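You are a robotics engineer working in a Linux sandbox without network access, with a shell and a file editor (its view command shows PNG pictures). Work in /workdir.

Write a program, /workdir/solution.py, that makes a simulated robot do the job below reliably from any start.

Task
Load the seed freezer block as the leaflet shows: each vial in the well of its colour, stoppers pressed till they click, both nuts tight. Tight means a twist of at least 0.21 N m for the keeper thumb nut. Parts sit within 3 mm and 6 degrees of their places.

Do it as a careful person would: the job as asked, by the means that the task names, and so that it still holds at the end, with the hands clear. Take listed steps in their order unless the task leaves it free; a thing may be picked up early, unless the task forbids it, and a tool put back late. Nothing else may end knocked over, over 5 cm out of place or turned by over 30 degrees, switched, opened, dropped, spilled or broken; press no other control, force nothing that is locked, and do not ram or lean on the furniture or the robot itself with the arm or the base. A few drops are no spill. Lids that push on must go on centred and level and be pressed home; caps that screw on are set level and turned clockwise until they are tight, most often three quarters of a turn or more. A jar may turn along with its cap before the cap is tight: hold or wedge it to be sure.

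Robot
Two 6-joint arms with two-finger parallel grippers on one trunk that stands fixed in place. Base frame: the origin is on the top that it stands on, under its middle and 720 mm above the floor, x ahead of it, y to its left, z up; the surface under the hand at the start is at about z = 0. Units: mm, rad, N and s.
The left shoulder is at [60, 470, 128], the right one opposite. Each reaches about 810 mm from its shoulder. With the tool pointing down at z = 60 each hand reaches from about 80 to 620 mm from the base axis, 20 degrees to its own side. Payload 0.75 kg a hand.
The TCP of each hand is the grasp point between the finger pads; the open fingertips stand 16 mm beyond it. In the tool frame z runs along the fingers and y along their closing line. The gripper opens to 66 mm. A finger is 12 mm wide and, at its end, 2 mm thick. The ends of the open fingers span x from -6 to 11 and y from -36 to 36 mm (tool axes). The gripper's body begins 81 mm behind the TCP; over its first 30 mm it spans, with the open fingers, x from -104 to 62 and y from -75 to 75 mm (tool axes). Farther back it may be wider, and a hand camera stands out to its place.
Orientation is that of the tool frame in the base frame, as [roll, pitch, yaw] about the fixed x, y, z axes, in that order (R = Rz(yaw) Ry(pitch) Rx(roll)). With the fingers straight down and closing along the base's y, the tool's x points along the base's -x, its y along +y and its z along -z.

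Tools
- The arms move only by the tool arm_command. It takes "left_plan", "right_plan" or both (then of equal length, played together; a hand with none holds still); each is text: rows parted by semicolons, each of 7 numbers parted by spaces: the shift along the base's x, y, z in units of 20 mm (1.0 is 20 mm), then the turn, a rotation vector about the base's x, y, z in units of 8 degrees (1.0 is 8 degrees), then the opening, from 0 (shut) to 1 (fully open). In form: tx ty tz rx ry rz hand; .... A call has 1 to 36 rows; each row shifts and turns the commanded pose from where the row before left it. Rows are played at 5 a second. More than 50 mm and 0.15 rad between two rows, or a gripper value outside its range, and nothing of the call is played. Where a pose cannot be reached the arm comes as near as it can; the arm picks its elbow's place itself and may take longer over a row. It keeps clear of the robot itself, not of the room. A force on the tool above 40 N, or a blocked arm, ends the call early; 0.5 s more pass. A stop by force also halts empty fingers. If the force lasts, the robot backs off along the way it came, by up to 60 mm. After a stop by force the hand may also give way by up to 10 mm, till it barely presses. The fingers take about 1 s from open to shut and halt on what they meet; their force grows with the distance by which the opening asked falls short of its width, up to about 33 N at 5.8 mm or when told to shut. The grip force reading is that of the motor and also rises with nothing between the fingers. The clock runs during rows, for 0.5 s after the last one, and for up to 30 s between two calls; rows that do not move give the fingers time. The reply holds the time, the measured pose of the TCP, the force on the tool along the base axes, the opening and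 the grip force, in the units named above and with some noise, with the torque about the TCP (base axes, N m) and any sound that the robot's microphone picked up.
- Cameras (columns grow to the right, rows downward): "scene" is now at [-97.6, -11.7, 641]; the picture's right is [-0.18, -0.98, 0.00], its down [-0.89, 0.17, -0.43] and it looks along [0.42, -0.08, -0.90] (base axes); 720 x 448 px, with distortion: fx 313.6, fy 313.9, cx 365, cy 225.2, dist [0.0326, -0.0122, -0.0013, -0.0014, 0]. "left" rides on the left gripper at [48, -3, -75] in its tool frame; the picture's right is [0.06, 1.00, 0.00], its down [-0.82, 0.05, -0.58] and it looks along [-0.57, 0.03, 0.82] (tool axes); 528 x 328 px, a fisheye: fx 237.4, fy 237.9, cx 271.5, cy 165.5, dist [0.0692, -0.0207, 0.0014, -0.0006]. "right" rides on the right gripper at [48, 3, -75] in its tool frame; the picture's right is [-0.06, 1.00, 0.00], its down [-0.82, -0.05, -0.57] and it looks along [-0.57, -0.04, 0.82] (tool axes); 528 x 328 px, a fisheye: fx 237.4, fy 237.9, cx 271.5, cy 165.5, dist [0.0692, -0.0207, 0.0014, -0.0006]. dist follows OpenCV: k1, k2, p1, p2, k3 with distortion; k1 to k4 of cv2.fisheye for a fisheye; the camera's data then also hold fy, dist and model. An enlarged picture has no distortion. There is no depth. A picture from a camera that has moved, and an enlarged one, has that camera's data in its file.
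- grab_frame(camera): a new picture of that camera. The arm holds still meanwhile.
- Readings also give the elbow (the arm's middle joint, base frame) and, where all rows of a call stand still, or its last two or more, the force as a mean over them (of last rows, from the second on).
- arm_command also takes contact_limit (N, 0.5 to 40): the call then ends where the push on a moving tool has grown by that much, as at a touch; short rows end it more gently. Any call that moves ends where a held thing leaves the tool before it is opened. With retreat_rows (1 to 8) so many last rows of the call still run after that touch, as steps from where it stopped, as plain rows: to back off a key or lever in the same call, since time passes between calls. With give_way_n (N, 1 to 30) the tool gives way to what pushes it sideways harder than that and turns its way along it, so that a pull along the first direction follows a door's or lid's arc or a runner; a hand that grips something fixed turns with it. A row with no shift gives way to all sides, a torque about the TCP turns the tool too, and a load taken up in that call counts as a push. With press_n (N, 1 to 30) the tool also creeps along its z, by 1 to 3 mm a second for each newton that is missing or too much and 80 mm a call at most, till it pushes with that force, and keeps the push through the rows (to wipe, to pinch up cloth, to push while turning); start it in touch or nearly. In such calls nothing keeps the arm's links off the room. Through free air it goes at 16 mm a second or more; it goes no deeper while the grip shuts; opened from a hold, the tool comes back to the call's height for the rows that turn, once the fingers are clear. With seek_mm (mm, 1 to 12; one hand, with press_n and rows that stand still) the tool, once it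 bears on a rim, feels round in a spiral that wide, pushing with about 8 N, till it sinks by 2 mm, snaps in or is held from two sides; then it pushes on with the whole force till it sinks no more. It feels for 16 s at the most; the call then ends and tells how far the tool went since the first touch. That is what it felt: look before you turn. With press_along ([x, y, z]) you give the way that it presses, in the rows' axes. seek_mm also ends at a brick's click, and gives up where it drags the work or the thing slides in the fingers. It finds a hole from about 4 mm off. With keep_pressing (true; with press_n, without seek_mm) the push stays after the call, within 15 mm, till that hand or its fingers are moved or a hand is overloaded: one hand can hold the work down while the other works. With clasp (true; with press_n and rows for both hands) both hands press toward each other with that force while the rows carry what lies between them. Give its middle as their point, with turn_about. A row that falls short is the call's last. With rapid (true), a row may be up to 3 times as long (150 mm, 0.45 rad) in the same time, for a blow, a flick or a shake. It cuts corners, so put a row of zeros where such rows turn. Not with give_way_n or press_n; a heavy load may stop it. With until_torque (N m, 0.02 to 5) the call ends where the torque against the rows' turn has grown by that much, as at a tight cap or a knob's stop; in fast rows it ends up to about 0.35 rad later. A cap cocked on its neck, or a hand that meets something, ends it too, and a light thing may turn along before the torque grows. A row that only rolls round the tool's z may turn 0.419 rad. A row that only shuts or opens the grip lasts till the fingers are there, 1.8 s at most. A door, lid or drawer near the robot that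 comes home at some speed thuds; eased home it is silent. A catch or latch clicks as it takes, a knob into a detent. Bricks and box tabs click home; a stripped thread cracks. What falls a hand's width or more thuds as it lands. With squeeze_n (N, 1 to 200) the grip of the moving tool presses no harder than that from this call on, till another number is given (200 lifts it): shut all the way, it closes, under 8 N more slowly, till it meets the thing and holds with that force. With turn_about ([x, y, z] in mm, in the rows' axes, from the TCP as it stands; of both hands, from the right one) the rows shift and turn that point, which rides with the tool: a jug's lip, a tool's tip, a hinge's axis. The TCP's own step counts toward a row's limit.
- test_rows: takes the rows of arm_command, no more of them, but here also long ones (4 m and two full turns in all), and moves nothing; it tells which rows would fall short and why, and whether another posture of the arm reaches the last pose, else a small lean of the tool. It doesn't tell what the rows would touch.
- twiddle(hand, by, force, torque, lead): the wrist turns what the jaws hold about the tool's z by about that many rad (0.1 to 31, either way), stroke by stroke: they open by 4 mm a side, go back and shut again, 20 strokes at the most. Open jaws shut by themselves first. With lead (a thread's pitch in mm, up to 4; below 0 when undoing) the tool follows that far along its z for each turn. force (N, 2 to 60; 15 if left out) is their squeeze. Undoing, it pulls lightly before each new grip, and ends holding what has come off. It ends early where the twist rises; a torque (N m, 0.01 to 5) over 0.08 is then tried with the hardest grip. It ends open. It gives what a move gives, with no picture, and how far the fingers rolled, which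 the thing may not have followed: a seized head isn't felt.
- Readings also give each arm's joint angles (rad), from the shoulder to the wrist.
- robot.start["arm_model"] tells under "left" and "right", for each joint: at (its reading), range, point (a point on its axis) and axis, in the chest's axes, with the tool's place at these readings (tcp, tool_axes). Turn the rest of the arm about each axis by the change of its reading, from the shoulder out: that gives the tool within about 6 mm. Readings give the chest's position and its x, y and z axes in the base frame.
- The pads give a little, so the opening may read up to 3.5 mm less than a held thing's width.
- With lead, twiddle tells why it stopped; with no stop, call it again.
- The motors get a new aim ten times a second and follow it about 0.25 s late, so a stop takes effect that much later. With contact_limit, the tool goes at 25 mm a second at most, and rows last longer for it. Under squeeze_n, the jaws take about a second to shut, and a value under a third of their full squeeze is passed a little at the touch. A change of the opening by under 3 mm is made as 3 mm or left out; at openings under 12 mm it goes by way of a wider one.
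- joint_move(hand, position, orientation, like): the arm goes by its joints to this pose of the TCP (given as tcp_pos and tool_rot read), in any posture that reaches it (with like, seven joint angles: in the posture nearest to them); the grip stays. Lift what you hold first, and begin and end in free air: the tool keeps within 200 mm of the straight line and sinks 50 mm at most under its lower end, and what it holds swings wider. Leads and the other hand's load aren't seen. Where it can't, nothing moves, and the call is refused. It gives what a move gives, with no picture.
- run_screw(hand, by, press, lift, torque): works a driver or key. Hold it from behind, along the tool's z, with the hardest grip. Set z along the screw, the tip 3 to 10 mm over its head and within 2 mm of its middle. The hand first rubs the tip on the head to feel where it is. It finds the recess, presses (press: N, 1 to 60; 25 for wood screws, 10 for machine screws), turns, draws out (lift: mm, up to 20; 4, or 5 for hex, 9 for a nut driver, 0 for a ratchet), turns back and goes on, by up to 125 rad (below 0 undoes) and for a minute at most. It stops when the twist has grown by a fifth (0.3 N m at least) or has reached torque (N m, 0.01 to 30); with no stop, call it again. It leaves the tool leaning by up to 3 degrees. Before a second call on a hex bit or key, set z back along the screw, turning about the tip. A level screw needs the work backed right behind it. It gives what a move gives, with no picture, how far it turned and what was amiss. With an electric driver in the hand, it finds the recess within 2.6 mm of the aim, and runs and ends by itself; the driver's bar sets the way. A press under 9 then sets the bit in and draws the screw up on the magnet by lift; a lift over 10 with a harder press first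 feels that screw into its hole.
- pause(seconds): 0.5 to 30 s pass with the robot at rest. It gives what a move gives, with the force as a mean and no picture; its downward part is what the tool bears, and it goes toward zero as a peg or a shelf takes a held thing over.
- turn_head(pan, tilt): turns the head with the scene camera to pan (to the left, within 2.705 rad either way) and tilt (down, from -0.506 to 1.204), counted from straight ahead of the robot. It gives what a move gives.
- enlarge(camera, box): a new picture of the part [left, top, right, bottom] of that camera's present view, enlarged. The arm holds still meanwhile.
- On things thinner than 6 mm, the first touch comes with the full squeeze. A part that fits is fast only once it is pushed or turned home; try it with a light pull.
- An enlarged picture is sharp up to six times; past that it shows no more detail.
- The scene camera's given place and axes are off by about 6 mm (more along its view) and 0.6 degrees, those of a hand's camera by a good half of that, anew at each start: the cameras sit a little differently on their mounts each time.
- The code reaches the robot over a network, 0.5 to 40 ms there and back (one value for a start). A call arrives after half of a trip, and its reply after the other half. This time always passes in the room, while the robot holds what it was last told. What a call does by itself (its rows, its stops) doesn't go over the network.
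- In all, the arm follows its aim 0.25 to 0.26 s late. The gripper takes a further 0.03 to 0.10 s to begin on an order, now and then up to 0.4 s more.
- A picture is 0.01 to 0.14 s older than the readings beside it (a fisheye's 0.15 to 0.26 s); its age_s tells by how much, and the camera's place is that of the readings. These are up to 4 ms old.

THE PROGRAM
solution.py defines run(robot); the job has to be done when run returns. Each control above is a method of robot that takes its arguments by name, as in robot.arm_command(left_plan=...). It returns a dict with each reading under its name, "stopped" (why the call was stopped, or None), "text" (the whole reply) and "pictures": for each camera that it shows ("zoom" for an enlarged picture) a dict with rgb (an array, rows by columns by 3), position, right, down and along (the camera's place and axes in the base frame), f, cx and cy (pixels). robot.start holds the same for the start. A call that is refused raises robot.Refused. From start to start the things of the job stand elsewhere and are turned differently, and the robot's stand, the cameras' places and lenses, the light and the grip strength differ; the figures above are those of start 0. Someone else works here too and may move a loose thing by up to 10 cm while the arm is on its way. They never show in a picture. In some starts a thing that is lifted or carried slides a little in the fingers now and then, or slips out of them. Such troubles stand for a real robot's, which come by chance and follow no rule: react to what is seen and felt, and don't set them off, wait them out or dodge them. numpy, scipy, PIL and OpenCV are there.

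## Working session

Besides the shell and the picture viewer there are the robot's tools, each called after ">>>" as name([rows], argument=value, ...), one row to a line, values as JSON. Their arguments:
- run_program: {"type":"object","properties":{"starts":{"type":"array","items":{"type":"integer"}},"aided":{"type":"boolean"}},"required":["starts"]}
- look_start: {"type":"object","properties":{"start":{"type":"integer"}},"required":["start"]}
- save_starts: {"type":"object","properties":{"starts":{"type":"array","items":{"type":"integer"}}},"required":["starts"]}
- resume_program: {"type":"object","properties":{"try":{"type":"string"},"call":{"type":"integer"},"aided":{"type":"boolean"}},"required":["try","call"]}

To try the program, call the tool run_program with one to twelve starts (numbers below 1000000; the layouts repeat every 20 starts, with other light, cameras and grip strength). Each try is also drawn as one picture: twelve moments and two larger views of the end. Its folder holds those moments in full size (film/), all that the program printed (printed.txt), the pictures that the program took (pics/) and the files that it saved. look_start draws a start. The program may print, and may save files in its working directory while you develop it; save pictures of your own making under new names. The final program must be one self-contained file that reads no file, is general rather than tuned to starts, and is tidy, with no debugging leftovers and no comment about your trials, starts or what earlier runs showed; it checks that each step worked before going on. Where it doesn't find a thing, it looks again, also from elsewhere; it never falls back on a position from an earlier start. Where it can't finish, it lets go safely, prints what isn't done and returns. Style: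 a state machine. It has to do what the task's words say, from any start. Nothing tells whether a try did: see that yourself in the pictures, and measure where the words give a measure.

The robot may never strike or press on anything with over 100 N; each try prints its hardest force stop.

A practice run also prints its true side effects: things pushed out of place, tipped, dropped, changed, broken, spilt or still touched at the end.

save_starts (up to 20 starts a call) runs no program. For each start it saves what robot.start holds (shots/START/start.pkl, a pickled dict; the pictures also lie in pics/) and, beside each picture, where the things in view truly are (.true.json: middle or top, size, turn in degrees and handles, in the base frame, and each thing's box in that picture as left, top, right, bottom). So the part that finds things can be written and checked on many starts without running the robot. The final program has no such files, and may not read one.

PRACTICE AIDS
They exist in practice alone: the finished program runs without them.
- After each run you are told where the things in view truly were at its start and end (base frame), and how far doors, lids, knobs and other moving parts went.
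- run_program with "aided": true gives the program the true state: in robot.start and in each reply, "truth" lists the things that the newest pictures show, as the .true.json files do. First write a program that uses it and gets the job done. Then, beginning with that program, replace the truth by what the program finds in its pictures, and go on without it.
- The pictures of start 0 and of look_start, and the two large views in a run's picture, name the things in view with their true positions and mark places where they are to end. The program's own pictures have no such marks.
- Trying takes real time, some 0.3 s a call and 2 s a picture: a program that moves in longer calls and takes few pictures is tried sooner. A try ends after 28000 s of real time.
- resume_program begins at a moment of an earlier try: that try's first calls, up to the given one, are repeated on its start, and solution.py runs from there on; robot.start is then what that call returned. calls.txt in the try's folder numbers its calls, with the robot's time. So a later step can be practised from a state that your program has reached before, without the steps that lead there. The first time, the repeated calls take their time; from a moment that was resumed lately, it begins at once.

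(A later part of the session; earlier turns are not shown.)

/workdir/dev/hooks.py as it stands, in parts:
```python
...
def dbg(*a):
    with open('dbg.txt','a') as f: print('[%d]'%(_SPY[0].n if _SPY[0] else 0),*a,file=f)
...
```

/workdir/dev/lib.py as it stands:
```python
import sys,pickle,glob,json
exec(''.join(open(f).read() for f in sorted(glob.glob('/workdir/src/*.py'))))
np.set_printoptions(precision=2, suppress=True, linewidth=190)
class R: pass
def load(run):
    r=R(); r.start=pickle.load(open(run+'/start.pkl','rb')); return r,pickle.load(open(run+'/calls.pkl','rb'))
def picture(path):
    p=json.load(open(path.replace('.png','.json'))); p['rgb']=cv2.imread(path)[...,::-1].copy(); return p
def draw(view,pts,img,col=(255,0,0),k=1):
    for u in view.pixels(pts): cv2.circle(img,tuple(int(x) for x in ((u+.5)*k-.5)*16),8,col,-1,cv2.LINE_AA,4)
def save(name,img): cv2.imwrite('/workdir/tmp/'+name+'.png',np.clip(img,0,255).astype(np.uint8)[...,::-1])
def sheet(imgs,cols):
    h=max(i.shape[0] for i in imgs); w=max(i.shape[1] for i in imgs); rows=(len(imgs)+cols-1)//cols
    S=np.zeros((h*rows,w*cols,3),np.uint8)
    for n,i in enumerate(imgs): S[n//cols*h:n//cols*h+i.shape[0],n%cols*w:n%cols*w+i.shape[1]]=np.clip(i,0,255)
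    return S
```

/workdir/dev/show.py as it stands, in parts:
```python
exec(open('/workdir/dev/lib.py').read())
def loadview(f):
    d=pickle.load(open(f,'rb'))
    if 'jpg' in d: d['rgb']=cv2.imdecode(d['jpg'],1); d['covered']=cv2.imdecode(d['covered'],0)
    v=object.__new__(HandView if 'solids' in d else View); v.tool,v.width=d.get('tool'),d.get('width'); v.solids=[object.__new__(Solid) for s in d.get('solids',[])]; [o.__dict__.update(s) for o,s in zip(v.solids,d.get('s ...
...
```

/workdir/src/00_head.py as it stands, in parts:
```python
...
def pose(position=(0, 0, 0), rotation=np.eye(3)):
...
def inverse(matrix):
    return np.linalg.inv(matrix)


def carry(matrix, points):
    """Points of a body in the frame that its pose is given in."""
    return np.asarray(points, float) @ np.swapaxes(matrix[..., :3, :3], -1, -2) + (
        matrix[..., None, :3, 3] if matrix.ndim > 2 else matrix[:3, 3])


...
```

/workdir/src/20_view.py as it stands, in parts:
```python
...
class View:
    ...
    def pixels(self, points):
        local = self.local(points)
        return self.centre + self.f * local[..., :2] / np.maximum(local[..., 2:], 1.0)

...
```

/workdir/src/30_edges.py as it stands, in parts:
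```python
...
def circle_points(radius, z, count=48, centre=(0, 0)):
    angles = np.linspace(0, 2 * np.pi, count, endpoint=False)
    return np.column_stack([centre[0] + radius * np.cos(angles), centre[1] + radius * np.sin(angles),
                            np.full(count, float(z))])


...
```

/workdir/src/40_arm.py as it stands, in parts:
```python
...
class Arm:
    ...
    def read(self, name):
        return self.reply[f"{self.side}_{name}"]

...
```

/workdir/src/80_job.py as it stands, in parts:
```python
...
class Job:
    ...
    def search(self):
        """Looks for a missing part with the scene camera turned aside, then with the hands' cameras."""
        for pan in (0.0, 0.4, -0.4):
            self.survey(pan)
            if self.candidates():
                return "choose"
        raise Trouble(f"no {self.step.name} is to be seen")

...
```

View /workdir/tmp/a.png

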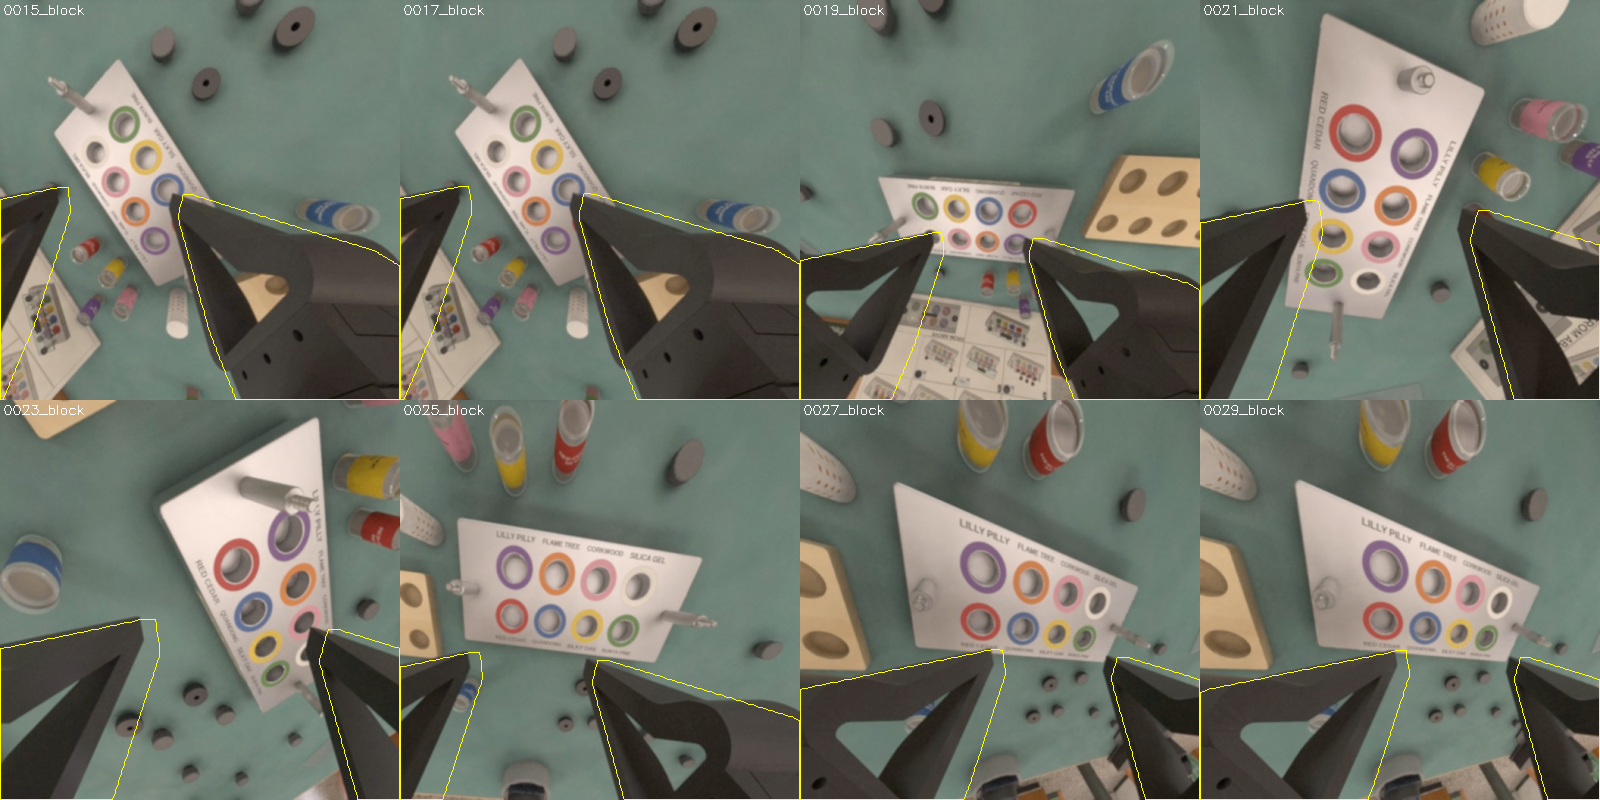

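```bash
cd /workdir && grep -n -B7 -A3 "TROUBLE" runs/027_start0/dbg.txt | cut -c1-170 | head -60; grep -n -A45 "== carry the blue vial's stopper" runs/027_start0/dbg.txt | cut -c1-170 | head -50
```

```text
88-[140]   find cartridge off [0.22 0.01 0.14 0.  ] at [466.35 140.1   -0.8 ] 0.96 124 truth [472. 137.  36.] 0 
89-[143]   load cartridge chg [ 0.02 -0.33 -0.23 -0.02 -0.31] grip pt [ 3.77 -0.31  7.33] lean 0.5 z 121.7 0.86 112 w 22.4
90-[143] == carry the cartridge t=231 cpu 16 real 183
91-[145]   load cartridge chg [ 0.11 -0.04 -0.08 -0.02 -0.02] grip pt [ 3.7  -0.34  7.42] lean 0.4 z 126.6 0.91 118 w 22.4
92-[145] == insert the cartridge t=235 cpu 16 real 186
93-[147]   block left 4 [ 0.22  0.29 -1.54  0.08 -0.03 -0.32] 0.00 0
94-[148]   block left 25 [ 0.04  0.27 -1.5   0.04  0.03 -0.35] 0.00 0
95:[148] TROUBLE the block isn't where it was
96-[148] == recover the cartridge t=236 cpu 16 real 189
97-[148] == carry the cartridge t=236 cpu 16 real 189
98-[151]   load cartridge chg [ 0.01 -0.   -0.01  0.   -0.  ] grip pt [ 3.68 -0.34  7.43] lean 0.3 z 125.2 0.92 120 w 22.4
--
220-[314]   find stopper off [-0.16  0.83 -1.1  -0.  ] at [ 310.87 -153.5    63.2 ] 1.00 120 truth [ 317. -156.   74.] 0 
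221-[314] == choose the orange vial's stopper t=449 cpu 23 real 363
222-[314]   plan right 0.9 tilt 0.00 [ 375.45 -269.07    9.5 ] 
223-[314] == approach the orange vial's stopper t=449 cpu 23 real 363
224-[317]   scan 9 -> 9  
225-[317] == grasp the orange vial's stopper t=455 cpu 23 real 367
226-[319]   find stopper off [11.71  4.45  0.72 -0.  ] at [ 388.18 -265.43    0.61] 0.04 4 truth [ 409. -220.   10.] 0 NONE
227:[319] TROUBLE the stopper isn't where it was
228-[319] == recover the orange vial's stopper t=457 cpu 23 real 368
229-[320] == survey the orange vial's stopper t=458 cpu 23 real 369
230-[333]   scan 8 -> 9 stopper[ 403. -215.] NEW e7 
--
340-[451]   plan right 1.1 tilt 0.00 [ 202.88 -432.21    9.48] 
341-[451] == approach the yellow vial's stopper t=605 cpu 31 real 518
342-[454]   scan 5 -> 5  
343-[454] == grasp the yellow vial's stopper t=611 cpu 31 real 523
344-[456]   find stopper off [ 0.49 -1.   -0.81  0.  ] at [ 203.38 -433.2    -0.82] 1.00 120 truth [ 207. -434.   10.] 0 
345-[462]   settled [-0.71  0.3  39.36] q [ 0.27 -0.38  2.48 -0.01  1.01 -1.44]
346-[463]   find stopper off [-0.07 -0.04  0.15 -0.  ] at [ 203.31 -433.24   -0.67] 1.00 120 truth [ 207. -434.   10.] 0 
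347:[464] TROUBLE the fingers have missed the stopper
348-[464] == recover the yellow vial's stopper t=619 cpu 31 real 529
349-[465] == survey the yellow vial's stopper t=621 cpu 31 real 530
350-[478]   scan 5 -> 5  
--
352-[478]   plan right 1.1 tilt 0.00 [ 201.06 -431.68    9.48] 
353-[478] == approach the yellow vial's stopper t=629 cpu 33 real 542
354-[480]   scan 5 -> 5  
355-[480] == grasp the yellow vial's stopper t=635 cpu 33 real 546
356-[482]   find stopper off [ 0.66  0.26 -1.48  0.  ] at [ 203.49 -433.32   -1.52] 1.00 120 truth [ 207. -434.   10.] 0 
357-[488]   settled [-0.71 -0.19 45.11] q [ 0.23 -0.39  2.47 -0.01  1.04  1.4 ]
358-[489]   find stopper off [ 0.4   0.06  1.   -0.  ] at [ 203.89 -433.26   -0.52] 1.00 120 truth [ 207. -434.   10.] 0 
359:[490] TROUBLE the fingers have missed the stopper
360-[490] == recover the yellow vial's stopper t=643 cpu 34 real 551
361-[491] == survey the yellow vial's stopper t=645 cpu 34 real 552
362-[504]   scan 5 -> 5  
--
364-[504]   plan right 1.1 tilt 0.00 [ 201.06 -431.69    9.48] 
365-[504] == approach the yellow vial's stopper t=651 cpu 36 real 563
366-[506]   scan 5 -> 5 stopper[ 205. -433.] d4 e2 
367-[506] == grasp the yellow vial's stopper t=658 cpu 36 real 566
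368-[508]   find stopper off [-1.07 -0.23 -1.26  0.  ] at [ 203.69 -433.48   -1.24] 1.00 119 truth [ 207. -434.   10.] 0 
369-[514]   settled [-1.11 -0.33 44.93] q [ 0.23 -0.39  2.47 -0.01  1.04  1.4 ]
370-[515]   find stopper off [ 0.09  0.22  0.77 -0.  ] at [ 203.78 -433.26   -0.47] 1.00 120 truth [ 207. -434.   10.] 0 
371:[516] TROUBLE the fingers have missed the stopper
372-[516] == recover the yellow vial's stopper t=665 cpu 37 real 571
373-[517] == survey the yellow vial's stopper t=667 cpu 37 real 572
374-[530]   scan 5 -> 5  
--
324:[435] == carry the blue vial's stopper t=587 cpu 30 real 496
325-[437]   load stopper chg [ 0.12  0.   -0.11 -0.26 -0.31] grip pt [ 1.72  0.16 11.42] lean 0.6 z 126.6 0.82 97 w 22.8
326-[437] == insert the blue vial's stopper t=591 cpu 30 real 500
327-[439]   block right 4 [-0.5   0.55  0.84  0.02 -0.08  0.16] 0.96 180
328-[440]   load stopper chg [-0.8   0.07  0.65 -0.15  1.44] grip pt [ 2.2   0.27 10.79] lean 1.1 z 87.3 0.86 103 w 22.8
329-[443]   settled [-0.14 -0.01 -0.9 ] q [ 0.93  0.64  1.18 -0.    1.31 -0.08]
330-[444]   push -0.5 4 miss [-0.79  0.05 -1.19] load [340.46 -94.1   64.6 ] F [0.2, 1.3, 5.1] tq 0.01 q6 -0.07 
331-[445]   push -1.5 1 miss [-0.88 -0.15 -1.07] load [340.34 -94.39  63.02] F [-4.1, -5.0, 2.4] tq 0.00 q6 -0.07 
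332-[445] == press the blue vial's stopper t=598 cpu 30 real 509
333-[446]   press 6 F [9.4, 11.3, 17.0] at [340.85 -93.88  61.9 ] 
334-[447]   press 10 F [-2.7, -5.3, 15.5] at [340.47 -93.93  60.78] snap
335-[448]   push 0.0 1 miss [ 0.   -0.11  0.4 ] load [340.52 -94.07  61.17] F [-3.7, -5.7, 2.1] tq -0.04 q6 -0.06 snap
336-[448] == release the blue vial's stopper t=602 cpu 30 real 515
337-[450] == check the blue vial's stopper t=605 cpu 30 real 517
338-[451]   find stopper off [-0.07  0.77 -0.89  0.  ] at [340.36 -94.46  63.41] 0.99 119 truth [347. -97.  74.] 0 
339-[451] == choose the yellow vial's stopper t=605 cpu 30 real 518
340-[451]   plan right 1.1 tilt 0.00 [ 202.88 -432.21    9.48] 
341-[451] == approach the yellow vial's stopper t=605 cpu 31 real 518
342-[454]   scan 5 -> 5  
343-[454] == grasp the yellow vial's stopper t=611 cpu 31 real 523
344-[456]   find stopper off [ 0.49 -1.   -0.81  0.  ] at [ 203.38 -433.2    -0.82] 1.00 120 truth [ 207. -434.   10.] 0 
345-[462]   settled [-0.71  0.3  39.36] q [ 0.27 -0.38  2.48 -0.01  1.01 -1.44]
346-[463]   find stopper off [-0.07 -0.04  0.15 -0.  ] at [ 203.31 -433.24   -0.67] 1.00 120 truth [ 207. -434.   10.] 0 
347-[464] TROUBLE the fingers have missed the stopper
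348-[464] == recover the yellow vial's stopper t=619 cpu 31 real 529
349-[465] == survey the yellow vial's stopper t=621 cpu 31 real 530
350-[478]   scan 5 -> 5  
351-[478] == choose the yellow vial's stopper t=629 cpu 33 real 542
352-[478]   plan right 1.1 tilt 0.00 [ 201.06 -431.68    9.48] 
353-[478] == approach the yellow vial's stopper t=629 cpu 33 real 542
354-[480]   scan 5 -> 5  
355-[480] == grasp the yellow vial's stopper t=635 cpu 33 real 546
356-[482]   find stopper off [ 0.66  0.26 -1.48  0.  ] at [ 203.49 -433.32   -1.52] 1.00 120 truth [ 207. -434.   10.] 0 
357-[488]   settled [-0.71 -0.19 45.11] q [ 0.23 -0.39  2.47 -0.01  1.04  1.4 ]
358-[489]   find stopper off [ 0.4   0.06  1.   -0.  ] at [ 203.89 -433.26   -0.52] 1.00 120 truth [ 207. -434.   10.] 0 
359-[490] TROUBLE the fingers have missed the stopper
360-[490] == recover the yellow vial's stopper t=643 cpu 34 real 551
361-[491] == survey the yellow vial's stopper t=645 cpu 34 real 552
362-[504]   scan 5 -> 5  
363-[504] == choose the yellow vial's stopper t=651 cpu 36 real 562
364-[504]   plan right 1.1 tilt 0.00 [ 201.06 -431.69    9.48] 
365-[504] == approach the yellow vial's stopper t=651 cpu 36 real 563
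366-[506]   scan 5 -> 5 stopper[ 205. -433.] d4 e2 
367-[506] == grasp the yellow vial's stopper t=658 cpu 36 real 566
368-[508]   find stopper off [-1.07 -0.23 -1.26  0.  ] at [ 203.69 -433.48   -1.24] 1.00 119 truth [ 207. -434.   10.] 0 
369-[514]   settled [-1.11 -0.33 44.93] q [ 0.23 -0.39  2.47 -0.01  1.04  1.4 ]
```

```bash
cd /workdir && python3 - <<'E'
exec(open('/workdir/dev/lib.py').read())
r,L=load('runs/027_start0')
for n,name,k,rep in L:
    if n in (455,457,458,483): print(n,name,rep['text'][:700].replace('\n',' | '),'\n',rep['right_tcp_pos'],rep['right_joint angles'])
E
grep -n -B14 -A22 "press 27" runs/027_start0/dbg.txt | cut -c1-170;  grep -n STOPPED runs/027_start0/dbg.txt
```

```text
455 arm_command t: 612.6 | left_tcp_pos: [292.1, 459.7, 235.3] | left_tool_rot: [-3.058, 0.051, -3.114] | left_wrist_force: [-0.5, 0.3, 0.3] | left_torque: [-0.03, 0.01, 0.02] | left_grip_width: 35.3 | left_grip_force: 0.1 | left_joint angles: [-0.028, -0.454, 0.0, 1.991, 0.084, 1.555, -0.002] | left_elbow: [-18.0, 468.1, 424.1] | right_tcp_pos: [205.4, -429.3, 95.7] | right_tool_rot: [-3.117, -0.002, -1.424] | right_wrist_force: [-1.7, 0.1, 7.9] | right_torque: [-0.05, 0.42, -0.04] | right_grip_width: 37.0 | right_grip_force: 0.0 | right_joint angles: [0.279, -0.649, 0.0, 2.587, -0.005, 1.18, -1.438] | right_elbow: [-68.9, -506.9, 402.9] | right hand out of reach, approached as far as the arm can: row 4 (row 4: the arm would meet the robot 
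 [205.4, -429.3, 95.7] [0.279, -0.649, 0.0, 2.587, -0.005, 1.18, -1.438]
457 arm_command t: 613.9 | left_tcp_pos: [292.1, 459.7, 235.3] | left_tool_rot: [-3.058, 0.051, -3.114] | left_wrist_force: [0.2, 0.1, -0.4] | left_torque: [0.01, 0.02, 0.01] | left_grip_width: 35.3 | left_grip_force: 0.2 | left_joint angles: [-0.028, -0.454, 0.0, 1.991, 0.084, 1.555, -0.002] | left_elbow: [-18.0, 468.1, 424.1] | right_tcp_pos: [206.7, -430.2, 61.2] | right_tool_rot: [-3.107, -0.001, -1.424] | right_wrist_force: [-2.8, 0.8, 8.8] | right_torque: [-0.06, 0.44, -0.05] | right_grip_width: 37.0 | right_grip_force: 0.2 | right_joint angles: [0.272, -0.578, 0.0, 2.677, -0.007, 1.009, -1.442] | right_elbow: [-49.9, -501.0, 411.9] | right hand out of reach, approached as far as the arm can: row 3 (row 3: the arm would meet the robot 
 [206.7, -430.2, 61.2] [0.272, -0.578, 0.0, 2.677, -0.007, 1.009, -1.442]
458 arm_command t: 614.6 | left_tcp_pos: [292.1, 459.7, 235.3] | left_tool_rot: [-3.058, 0.051, -3.114] | left_wrist_force: [0.1, -0.9, -0.5] | left_torque: [0.0, -0.02, 0.03] | left_grip_width: 35.3 | left_grip_force: 0.1 | left_joint angles: [-0.028, -0.454, 0.0, 1.991, 0.084, 1.555, -0.002] | left_elbow: [-18.0, 468.1, 424.1] | right_tcp_pos: [206.5, -430.3, 61.0] | right_tool_rot: [-3.106, -0.002, -1.426] | right_wrist_force: [-2.6, 0.7, 8.4] | right_torque: [-0.05, 0.43, -0.08] | right_grip_width: 37.0 | right_grip_force: 0.1 | right_joint angles: [0.272, -0.578, 0.0, 2.677, -0.007, 1.009, -1.442] | right_elbow: [-49.9, -501.0, 411.9] | right hand out of reach, approached as far as the arm can: row 1 (row 1: the arm would meet the robo 
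 [206.5, -430.3, 61.0] [0.272, -0.578, 0.0, 2.677, -0.007, 1.009, -1.442]
483 arm_command t: 637.5 | left_tcp_pos: [292.1, 459.7, 235.3] | left_tool_rot: [-3.058, 0.051, -3.114] | left_wrist_force: [0.1, -0.4, 0.6] | left_torque: [-0.05, 0.01, -0.01] | left_grip_width: 35.3 | left_grip_force: 0.0 | left_joint angles: [-0.028, -0.454, 0.0, 1.991, 0.084, 1.555, -0.002] | left_elbow: [-18.0, 468.1, 424.1] | right_tcp_pos: [208.1, -435.8, 66.6] | right_tool_rot: [3.116, 0.01, 1.976] | right_wrist_force: [-1.1, 0.7, 7.5] | right_torque: [-0.18, 0.35, 0.0] | right_grip_width: 37.0 | right_grip_force: 0.0 | right_joint angles: [0.236, -0.586, 0.0, 2.66, -0.007, 1.04, 1.403] | right_elbow: [-52.9, -497.1, 411.0] | right hand out of reach, approached as far as the arm can: row 2 (row 2: the arm would meet the robot's body 
 [208.1, -435.8, 66.6] [0.236, -0.586, 0.0, 2.66, -0.007, 1.04, 1.403]
271-[379]   load stopper chg [ 6.31 -0.41 -4.63 -0.25  0.21] grip pt [-4.5  -0.16 17.34] lean 0.3 z 83.0 0.77 94 w 22.8
272-[382]   settled [-0.22 -0.35 -0.15] q [ 1.07  0.4   1.56  0.    0.89 -0.06]
273-[383]   push -0.5 5 miss [ 1.17 -0.5   1.54] load [281.16 -67.2   66.9 ] F [0.1, 2.8, 6.7] tq 0.04 q6 -0.07 
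274-[384]   push -1.5 2 miss [ 1.17 -0.48  0.81] load [281.23 -67.09  64.5 ] F [1.6, 0.4, 9.9] tq -0.03 q6 -0.07 
275-[384] == press the pink vial's stopper t=529 cpu 28 real 438
276-[385]   press 6 F [2.1, 5.1, 12.1] at [281.25 -67.35  64.2 ] 
277-[386]   press 10 F [3.2, 7.1, 21.1] at [280.96 -67.55  64.  ] 
278-[387]   press 14 F [6.4, 11.2, 31.0] at [280.96 -67.65  63.8 ] 
279-[388]   press 18 F [0.3, 0.6, 31.6] at [280.61 -68.29  63.69] 
280-[389] STOPPED arm_command stopped in row 3 (right hand): the force on the tool passed its limit at 40 N (the readings are from after the stop); the commanded pose is 
281-[389]   press 21 F [-0.6, -0.9, 1.6] at [280.88 -67.96  64.2 ] 
282-[390] STOPPED arm_command stopped in row 4 (right hand): the force on the tool passed its limit at 40 N (the readings are from after the stop); the commanded pose is 
283-[390]   press 24 F [-1.7, -1.2, 0.5] at [280.2  -69.3   63.87] 
284-[391] STOPPED arm_command stopped in row 4 (right hand): the force on the tool passed its limit at 44 N (the readings are from after the stop); the commanded pose is 
285:[391]   press 27 F [-1.7, -0.6, 1.1] at [279.87 -69.76  63.77] 
286-[392]   push 0.0 1 miss [-0.11  0.11  0.2 ] load [279.7  -69.62  63.97] F [-0.8, 0.3, 0.6] tq 0.01 q6 -0.07 
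287-[392] == release the pink vial's stopper t=538 cpu 28 real 449
288-[394] == check the pink vial's stopper t=541 cpu 28 real 451
289-[395]   find stopper off [ 0.68 -1.23  1.19 -0.  ] at [280.91 -65.67  65.49] 0.64 78 truth [287. -70.  79.] 48 
290-[395] == choose the red vial's stopper t=541 cpu 28 real 452
291-[395]   plan right 0.8 tilt 0.00 [ 382.18 -358.      9.47] 
292-[395] == approach the red vial's stopper t=541 cpu 28 real 452
293-[398]   scan 7 -> 7  
294-[398] == grasp the red vial's stopper t=546 cpu 28 real 455
295-[400]   find stopper off [ 0.37 -0.99 -1.06  0.  ] at [ 384.65 -358.95   -1.07] 0.99 119 truth [ 389. -361.   10.] 0 
296-[403]   settled [ 0.02 -0.1  -0.4 ] q [ 0.33  0.38  1.88 -0.01  0.85 -0.08]
297-[404]   find stopper off [-0.38  0.19 -0.01  0.  ] at [ 384.27 -358.76   -1.08] 1.00 120 truth [ 389. -361.   10.] 0 
298-[407]   load stopper chg [ 1.17  0.28 -1.44  1.08 -1.44] grip pt [1.74 0.02 9.45] lean 1.3 z 122.1 0.89 107 w 22.8
299-[407] == carry the red vial's stopper t=555 cpu 29 real 462
300-[409]   load stopper chg [-0.11 -0.15 -0.06 -0.75  0.65] grip pt [1.69 0.05 9.51] lean 0.8 z 125.4 0.91 108 w 22.8
301-[409] == insert the red vial's stopper t=558 cpu 29 real 466
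302-[411]   block right 4 [ 0.31 -1.02  0.22 -0.03 -0.01 -0.22] 0.99 135
303-[412]   load stopper chg [-0.29 -0.01  0.36 -0.06  0.45] grip pt [1.88 0.05 9.15] lean 0.6 z 86.7 0.91 108 w 22.8
304-[413]   settled [ 0.17  0.03 -0.66] q [ 0.84  0.56  1.32 -0.01  1.25 -0.16]
305-[414]   push -0.5 4 miss [-0.29 -0.55 -1.2 ] load [ 356.16 -137.52   64.02] F [2.9, 2.0, 7.0] tq 0.06 q6 -0.16 
306-[415]   push -1.5 1 miss [-0.39 -0.75 -0.3 ] load [ 356.05 -137.74   63.22] F [-6.3, -7.2, 4.5] tq 0.02 q6 -0.16 
307-[415] == press the red vial's stopper t=564 cpu 29 real 473
280:[389] STOPPED arm_command stopped in row 3 (right hand): the force on the tool passed its limit at 40 N (the readings are from after the stop); the commanded pose is now the measured one
282:[390] STOPPED arm_command stopped in row 4 (right hand): the force on the tool passed its limit at 40 N (the readings are from after the stop); the commanded pose is now the measured one
284:[391] STOPPED arm_command stopped in row 4 (right hand): the force on the tool passed its limit at 44 N (the readings are from after the stop); the commanded pose is now the measured one
```

```bash
cd /workdir && cat > dev/slides.py <<'E'
import sys,re,numpy as np
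for f in sys.argv[1:]:
    st=''
    for l in open(f+'/dbg.txt'):
        if '==' in l: st=l.split('t=')[0].split('== ')[1]
        m=re.search(r'chg \[([^\]]*)\]',l)
        if m:
            c=np.array(m.group(1).split(),float)
            if np.linalg.norm(c[:3])>2.6 or np.abs(c[3:]).max()>3: print(f[5:],st,l.strip()[:140])
E
python3 dev/slides.py runs/027_start{0,1,5,7}; grep -c "load" runs/027_start{0,1,5,7}/dbg.txt; grep -B6 -A1 -m2 "TROUBLE the stopper" runs/027_start1/dbg.txt | cut -c1-150; grep -B3 -m1 "TROUBLE the block" runs/027_start{5,7}/dbg.txt | cut -c1-150
```

```text
027_start0 insert the orange vial's stopper  [348]   load stopper chg [ 2.37  0.16 -2.14 -0.78 -1.7 ] grip pt [1.29 0.27 9.16] lean 1.9 z 86.3 0.84 102 w 23.1
027_start0 insert the pink vial's stopper  [379]   load stopper chg [ 6.31 -0.41 -4.63 -0.25  0.21] grip pt [-4.5  -0.16 17.34] lean 0.3 z 83.0 0.77 94 w 22.8
027_start0 grasp the blue vial's stopper  [435]   load stopper chg [ 2.2   0.16 -2.47  0.26 -2.18] grip pt [ 1.77  0.1  11.31] lean 2.1 z 123.9 0.83 99 w 23.1
027_start1 grasp the orange vial's stopper  [295]   load stopper chg [ 3.15  0.41 -1.34  0.15 -1.97] grip pt [-0.12  0.37  9.24] lean 1.7 z 119.3 0.81 100 w 23.2
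027_start1 insert the orange vial's stopper  [300]   load stopper chg [-2.3  -0.11  1.42  0.1   0.99] grip pt [1.3  0.16 7.11] lean 0.8 z 86.4 0.93 114 w 23.6
027_start5 insert the pink vial  [122]   load vial chg [ 0.29 -0.08 -2.75 -0.11 -0.18] grip pt [4.29 0.3  9.22] lean 0.4 z 40.0 0.83 113 w 22.3
027_start5 carry the cartridge  [151]   load cartridge chg [ 0.26  0.06  0.17  0.47 -3.24] grip pt [2.92 0.03 4.68] lean 4.2 z 131.1 0.87 114 w 22.7
027_start5 carry the red vial  [182]   load vial chg [ 0.09 -0.19 -3.36 -0.26 -0.04] grip pt [2.49 0.28 9.15] lean 0.6 z 122.7 0.87 109 w 22.3
027_start5 grasp the orange vial's stopper  [312]   load stopper chg [ 2.11 -0.19 -1.75 -0.38 -1.27] grip pt [ 0.64 -0.1   8.97] lean 0.9 z 119.6 0.77 93 w 23.0
027_start5 grasp the blue vial's stopper  [398]   load stopper chg [ 2.13  0.02 -1.67  0.39 -1.55] grip pt [ 2.1  -0.08  9.82] lean 1.0 z 120.7 0.72 87 w 23.0
027_start7 carry the cartridge  [221]   load cartridge chg [-0.51 -0.15  1.72  0.03 -3.17] grip pt [ 2.87 -0.77  3.11] lean 3.5 z 133.2 0.75 98 w 22.4
027_start7 insert the purple vial's stopper  [403]   load stopper chg [-1.43 -0.26  0.74  0.46  3.39] grip pt [ 2.07 -0.14  7.02] lean 3.8 z 76.3 0.89 110 w 23.8
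027_start7 carry the green vial's stopper  [582]   load stopper chg [ 1.33 -0.06 -0.4  -0.51 -5.57] grip pt [ 2.83 -1.04 10.23] lean 5.9 z 128.9 0.87 104 w 23.1
runs/027_start0/dbg.txt:80
runs/027_start1/dbg.txt:54
runs/027_start5/dbg.txt:103
runs/027_start7/dbg.txt:125
[316] == choose the pink vial's stopper t=409 cpu 23 real 366
[316]   plan right 1.6 tilt 0.30 [ 131.51 -214.6     9.38] 
[316] == approach the pink vial's stopper t=409 cpu 23 real 366
[318]   scan 7 -> 7  
[318] == grasp the pink vial's stopper t=410 cpu 23 real 368
[320]   find stopper off [ 0.1   0.29 -2.27 -0.  ] at [ 130.55 -214.68   -2.44] 0.40 49 truth [ 129. -205.   10.] 0 NONE
[320] TROUBLE the stopper isn't where it was
[320] == recover the pink vial's stopper t=412 cpu 23 real 369
--
[336] == choose the pink vial's stopper t=429 cpu 26 real 387
[336]   plan right 1.6 tilt 0.30 [ 130.82 -214.78    9.32] 
[336] == approach the pink vial's stopper t=429 cpu 26 real 387
[338]   scan 7 -> 6  GONE stopper[ 294. -201.]
[338] == grasp the pink vial's stopper t=430 cpu 27 real 389
[340]   find stopper off [ 0.96 -0.91 -0.28 -0.  ] at [ 131.68 -216.08   -0.44] 0.40 49 truth [ 129. -205.   10.] 0 NONE
[340] TROUBLE the stopper isn't where it was
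[340] == recover the pink vial's stopper t=432 cpu 27 real 390
runs/027_start5/dbg.txt-[512] == insert the first nut t=672 cpu 32 real 590
runs/027_start5/dbg.txt-[514]   block left 4 [-1.56  1.07  0.96 -0.01 -0.03 -0.05] 0.52 39
runs/027_start5/dbg.txt-[515]   block left 25 [-1.47  1.13  0.95 -0.01 -0.03 -0.05] 0.53 39
runs/027_start5/dbg.txt:[515] TROUBLE the block isn't where it was
--
runs/027_start7/dbg.txt-[614] == insert the keeper plate t=766 cpu 33 real 700
runs/027_start7/dbg.txt-[616]   block right 4 [-3.53 -4.28  0.41  0.   -0.01  0.22] 0.10 11
runs/027_start7/dbg.txt-[617]   block right 25 [-3.16 -4.09  1.06 -0.01 -0.01 -0.03] 0.09 11
runs/027_start7/dbg.txt:[617] TROUBLE the block isn't where it was
```

```bash
cd /workdir && R=runs/027_start0; python3 dev/show.py 400 4 $R/v_0348_load.pkl $R/v_0379_load.pkl $R/v_0395_find.pkl $R/v_0435_load.pkl runs/027_start5/v_0514_block.pkl runs/027_start7/v_0616_block.pkl $(ls runs/027_start7/v_*_load.pkl | tail -1) $(ls runs/027_start5/v_*_load.pkl | tail -1)
```

```text
(no output)
```

View /workdir/tmp/a.png

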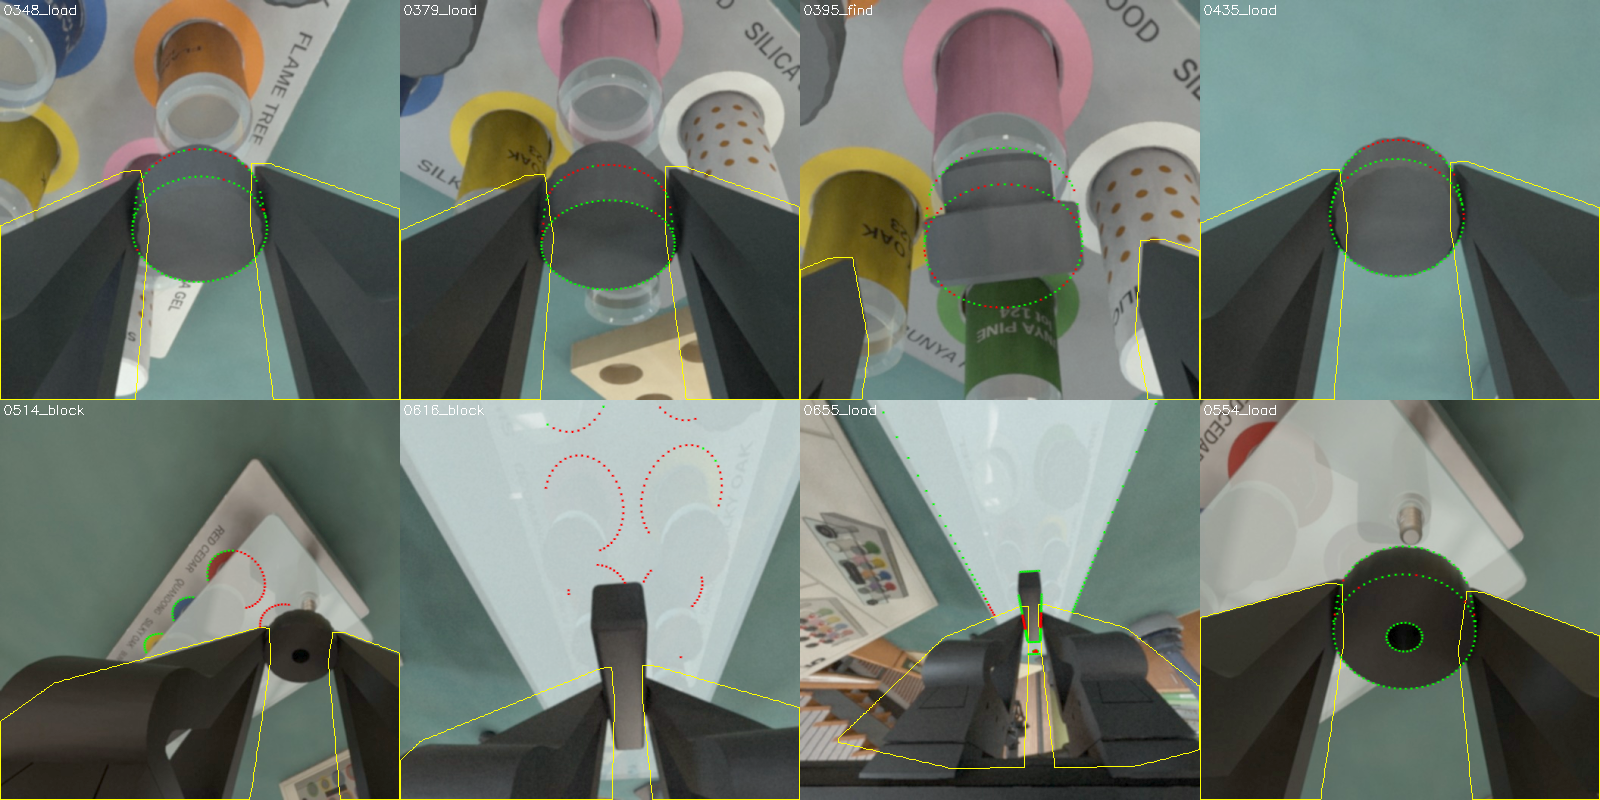

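```bash
cd /workdir && cat > dev/slips.py <<'E'
exec(open('/workdir/dev/lib.py').read())
for run in sys.argv[1:]:
    r,L=load(run); last={}
    for n,name,k,rep in L:
        if not rep.get('truth') or name!='enlarge' or k['camera']=='scene': continue
        s=k['camera']
        if rep[s+'_grip_force']<5: last={}; continue
        T=pose(rep[s+'_tcp_pos'],Rotation.from_euler('xyz',rep[s+'_tool_rot']).as_matrix())
        c=[t for t in rep['truth'] if 'centre' in t and 'block' not in t['name']]
        if not c: continue
        t=min(c,key=lambda t:np.linalg.norm(np.array(t['centre'])-T[:3,3])); p=carry(inverse(T),t['centre'])
        if np.linalg.norm(p)>45: continue
        if t['tilt']>4 or (last and np.linalg.norm(p-last['p'])>3): print(run[5:],n,t['name'],p,'was',last.get('p'),'tilt',t['tilt'],'w',rep[s+'_grip_width'],'F',rep[s+'_grip_force'],'z',t['centre'][2])
        last=dict(p=p)
E
python3 dev/slips.py runs/027_start{0,1,5,7}; sed -n 258,271p runs/027_start0/dbg.txt | cut -c1-150; python3 - <<'E'
exec(open('/workdir/dev/lib.py').read())
r,L=load('runs/027_start0')
for n,name,k,rep in L:
    if 372<=n<=380: print(n,name,rep['t'],rep['right_grip_width'],rep['right_grip_force'],rep.get('heard'),[ (t['centre'],t['tilt']) for t in rep.get('truth',[]) if t['name']=='stopper' and t['centre'][2]>76])
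print(L[380][3]['truth'][:2])
E
```

```text
[361] == choose the pink vial's stopper t=500 cpu 27 real 414
[361]   plan right 1.6 tilt 0.30 [ 533.06 -144.06    9.5 ] 
[361] == approach the pink vial's stopper t=500 cpu 27 real 414
[364]   scan 8 -> 8  
[364] == grasp the pink vial's stopper t=507 cpu 27 real 418
[366]   find stopper off [-0.55  0.69  0.57 -0.  ] at [ 533.93 -144.82    0.49] 0.98 119 truth [ 540. -147.   10.] 0 
[369]   settled [-0.08 -0.39  0.1 ] q [ 0.59  0.88  1.06  0.01  0.88 -0.08]
[370]   find stopper off [-0.03  0.49  0.73  0.  ] at [ 533.9  -144.33    1.22] 0.99 121 truth [ 540. -147.   10.] 0 
[373]   load stopper chg [ 1.39 -0.02 -0.63  0.54 -1.31] grip pt [ 1.43 -0.15  9.65] lean 0.8 z 116.2 0.73 89 w 22.8
[373] == carry the pink vial's stopper t=517 cpu 27 real 426
[376]   load stopper chg [ 1.55  0.27 -1.26 -0.06 -0.79] grip pt [ 0.46  0.15 11.23] lean 0.7 z 125.9 0.74 90 w 22.8
[376] == insert the pink vial's stopper t=521 cpu 28 real 430
[378]   block right 4 [ 0.23  0.97  0.3   0.03 -0.08  0.26] 0.99 188
[379]   load stopper chg [ 6.31 -0.41 -4.63 -0.25  0.21] grip pt [-4.5  -0.16 17.34] lean 0.3 z 83.0 0.77 94 w 22.8
372 arm_command 516.7 22.8 32.7 None [([539.0, -150.0, 126.0], 1)]Traceback (most recent call last):
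  File "/workdir/dev/slips.py", line 7, in <module>
    if rep[s+'_grip_force']<5: last={}; continue
       ~~~^^^^^^^^^^^^^^^^^
KeyError: 'left_grip_force'
Traceback (most recent call last):
  File "<stdin>", line 4, in <module>
KeyError: 't'
```

```bash
cd /workdir && cat > dev/slips.py <<'E'
exec(open('/workdir/dev/lib.py').read())
for run in sys.argv[1:]:
    r,L=load(run); last={}
    for n,name,k,rep in L:
        if not rep.get('truth') or name!='arm_command': continue
        s='left' if 'left_plan' in k else 'right'
        if rep[s+'_grip_force']<5: last={}; continue
        T=pose(rep[s+'_tcp_pos'],Rotation.from_euler('xyz',rep[s+'_tool_rot']).as_matrix())
        c=[t for t in rep['truth'] if 'centre' in t and 'block' not in t['name']]
        if not c: continue
        t=min(c,key=lambda t:np.linalg.norm(np.array(t['centre'])-T[:3,3])); p=carry(inverse(T),t['centre'])
        if np.linalg.norm(p)>45: continue
        if t['tilt']>4 or (last and np.linalg.norm(p-last['p'])>5): print(run[5:],n,t['name'],p,'was',last.get('p'),'tilt',t['tilt'],'w',rep[s+'_grip_width'],'F',rep[s+'_grip_force'],'z',t['centre'][2])
        last=dict(p=p)
E
python3 dev/slips.py runs/027_start{0,1,5,7} | head -50; python3 - <<'E'
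exec(open('/workdir/dev/lib.py').read())
r,L=load('runs/027_start0')
for n,name,k,rep in L:
    if 372<=n<=385: print(n,name,rep.get('t'),rep.get('right_grip_width'),rep.get('right_grip_force'),[ (t['centre'],t['tilt']) for t in rep.get('truth',[]) if t['name']=='stopper' and t['centre'][2]>76])
E
```

```text
027_start0 61 seed vial [15.75  6.93 21.14] was [12.93 -4.19 14.88] tilt 1 w 22.4 F 32.9 z 161.0
027_start0 92 seed vial [ 3.41  3.63 20.28] was [11.45 -5.19 20.85] tilt 1 w 22.4 F 32.7 z 154.0
027_start0 118 seed vial [ 9.02 16.51 19.97] was [10.36 10.6  20.13] tilt 1 w 22.4 F 33.1 z 155.0
027_start0 120 seed vial [ 6.38 10.65 21.74] was [ 9.02 16.51 19.97] tilt 0 w 22.4 F 33.0 z 159.0
027_start0 144 silica gel cartridge [ 7.52 12.35 26.53] was [ 5.66  7.59 27.14] tilt 1 w 22.4 F 33.0 z 163.0
027_start0 204 seed vial [17.35  7.35 22.98] was [13.13 -6.45 16.89] tilt 1 w 22.4 F 32.5 z 159.0
027_start0 233 seed vial [12.41  8.69 22.53] was [ 8.44  4.6  23.67] tilt 0 w 22.4 F 32.8 z 160.0
027_start0 263 seed vial [-0.91  8.43 21.64] was [11.49 13.41 21.03] tilt 0 w 22.4 F 33.3 z 160.0
027_start1 119 seed vial [-1.49  0.72 21.32] was [ 2.98  1.95 19.24] tilt 0 w 22.4 F 31.5 z 158.0
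027_start5 150 silica gel cartridge [16.37  4.49 17.16] was [17.14 -7.38 24.46] tilt 3 w 22.7 F 26.9 z 166.0
027_start5 181 seed vial [ 3.01 -4.55 19.64] was [ 3.22  0.02 16.43] tilt 0 w 22.3 F 26.6 z 154.0
027_start5 259 seed vial [10.25  2.2  20.58] was [  6.92 -10.53  20.09] tilt 0 w 22.7 F 27.0 z 156.0
027_start5 425 stopper [-1.69 -6.51 10.28] was [ -0.75 -12.28   9.68] tilt 1 w 23.0 F 27.1 z 137.0
027_start5 456 stopper [ 7.95 -7.67 14.62] was [10.74 -0.98 12.33] tilt 1 w 23.0 F 27.6 z 134.0
027_start5 486 keeper plate [11.09 -3.86 14.  ] was [ 4.24  0.64 15.5 ] tilt 0 w 13.3 F 26.8 z 140.0
027_start7 74 seed vial [ 3.12 -9.79 18.85] was [ -2.09 -14.44  18.48] tilt 0 w 22.4 F 32.8 z 160.0
027_start7 256 seed vial [-6.81 -2.48 18.18] was [ -0.16 -14.06  17.7 ] tilt 0 w 22.4 F 33.3 z 157.0
027_start7 291 seed vial [  7.06 -11.28  16.46] was [ 2.93 -6.03 15.95] tilt 0 w 22.4 F 33.2 z 160.0
027_start7 327 seed vial [ 5.14 -9.4  13.12] was [17.    8.38 21.25] tilt 1 w 22.4 F 33.6 z 158.0
027_start7 559 stopper [-12.52  38.55  13.22] was [-29.49 -24.13  22.03] tilt 0 w 24.1 F 33.1 z 74.0
027_start7 560 stopper [-13.74  37.49   7.86] was [-12.52  38.55  13.22] tilt 0 w 24.1 F 33.1 z 74.0
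027_start7 583 stopper [12.01 -0.22  7.62] was [11.09 -0.38  7.31] tilt 6 w 23.1 F 33.4 z 103.0
027_start7 587 stopper [11.32 -0.12  7.59] was [12.01 -0.22  7.62] tilt 6 w 23.8 F 32.6 z 84.0
027_start7 588 stopper [11.36 -0.32  6.72] was [11.32 -0.12  7.59] tilt 7 w 24.1 F 33.1 z 86.0
027_start7 589 stopper [11.38 -0.31  6.9 ] was [11.36 -0.32  6.72] tilt 6 w 24.1 F 32.9 z 87.0
027_start7 590 stopper [11.03 -0.13  7.18] was [11.38 -0.31  6.9 ] tilt 6 w 24.1 F 33.2 z 90.0
027_start7 591 stopper [11.18 -0.11  7.27] was [11.03 -0.13  7.18] tilt 6 w 24.1 F 32.7 z 90.0
027_start7 592 stopper [11.79 -0.29  7.54] was [11.18 -0.11  7.27] tilt 6 w 24.1 F 33.1 z 79.0
027_start7 593 stopper [11.1  -0.33  6.89] was [11.79 -0.29  7.54] tilt 6 w 24.1 F 33.1 z 77.0
027_start7 594 stopper [11.71 -0.06  6.84] was [11.1  -0.33  6.89] tilt 6 w 24.1 F 32.6 z 76.0
027_start7 595 stopper [10.72 -0.5   6.54] was [11.71 -0.06  6.84] tilt 6 w 24.1 F 33.5 z 75.0
027_start7 613 keeper plate [8.68 1.31 3.18] was [ 8.68 -1.72  8.34] tilt 2 w 13.2 F 33.1 z 146.0
372 arm_command 516.7 22.8 32.7 [([539.0, -150.0, 126.0], 1)]
373 enlarge None None None [([539.0, -150.0, 126.0], 1)]
374 arm_command 518.0 22.8 32.9 [([540.0, -150.0, 139.0], 0)]
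375 arm_command 521.2 22.8 32.8 [([289.0, -69.0, 138.0], 1)]
376 enlarge None None None [([289.0, -69.0, 138.0], 1)]
377 arm_command 522.7 22.8 32.4 [([287.0, -72.0, 100.0], 2)]
378 enlarge None None None [([287.0, -72.0, 100.0], 2)]
379 enlarge None None None [([287.0, -72.0, 100.0], 2)]
380 arm_command 524.1 23.8 32.8 [([283.0, -77.0, 90.0], 2)]
381 arm_command 525.0 24.1 33.1 [([282.0, -77.0, 92.0], 2)]
382 arm_command 526.0 24.1 32.8 [([283.0, -77.0, 93.0], 2)]
383 arm_command 527.7 24.1 33.1 [([284.0, -77.0, 84.0], 1)]
384 arm_command 528.9 24.1 32.9 [([284.0, -77.0, 82.0], 1)]
385 arm_command 530.0 24.1 33.2 [([284.0, -77.0, 81.0], 1)]
```

```bash
cd /workdir && cat > dev/t12.py <<'E'
exec(open('/workdir/dev/show.py').read().split("if __name__")[0])
R='/workdir/runs/027_start0/'
ims=[]
for f in ('v_0370_find','v_0395_find','v_0373_load'):
    v,d=loadview(R+f+'.pkl'); W=d['fit'] if 'find' in f else d['where']
    ctr=v.pixels(carry(W,(0,0,12))); r=v.f/np.linalg.norm(v.eye-W[:3,3])*20; k=530/(2*r)
    M=np.array([[k,0,k*(r-ctr[0])],[0,k,k*(r*1.1-ctr[1])]]); im=cv2.warpAffine(np.clip(420*(d['rgb']/255.)**.8,0,255).astype(np.uint8),M,(530,600),flags=cv2.INTER_CUBIC)
    for rr,z,col in ((8.7,0,(0,255,0)),(12.8,9,(0,255,255)),(12.8,18.6,(255,0,0))):
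        if '395' not in f:
          for u in v.pixels(carry(W,circle_points(rr,z,24)))@M[:,:2].T+M[:,2]: cv2.circle(im,tuple(int(x) for x in u),1,col,-1)
    ims.append(im); print(v.size,v.f,carry(inverse(W),v.eye))
save('a',sheet(ims,3))
E
python3 dev/t12.py
```

```text
[528 528] 737.2 [-56.24 -40.04  77.35]
[528 528] 1001.3 [-54.61  59.22 114.48]
[528 528] 660.8 [-69.2    3.06  77.64]
```

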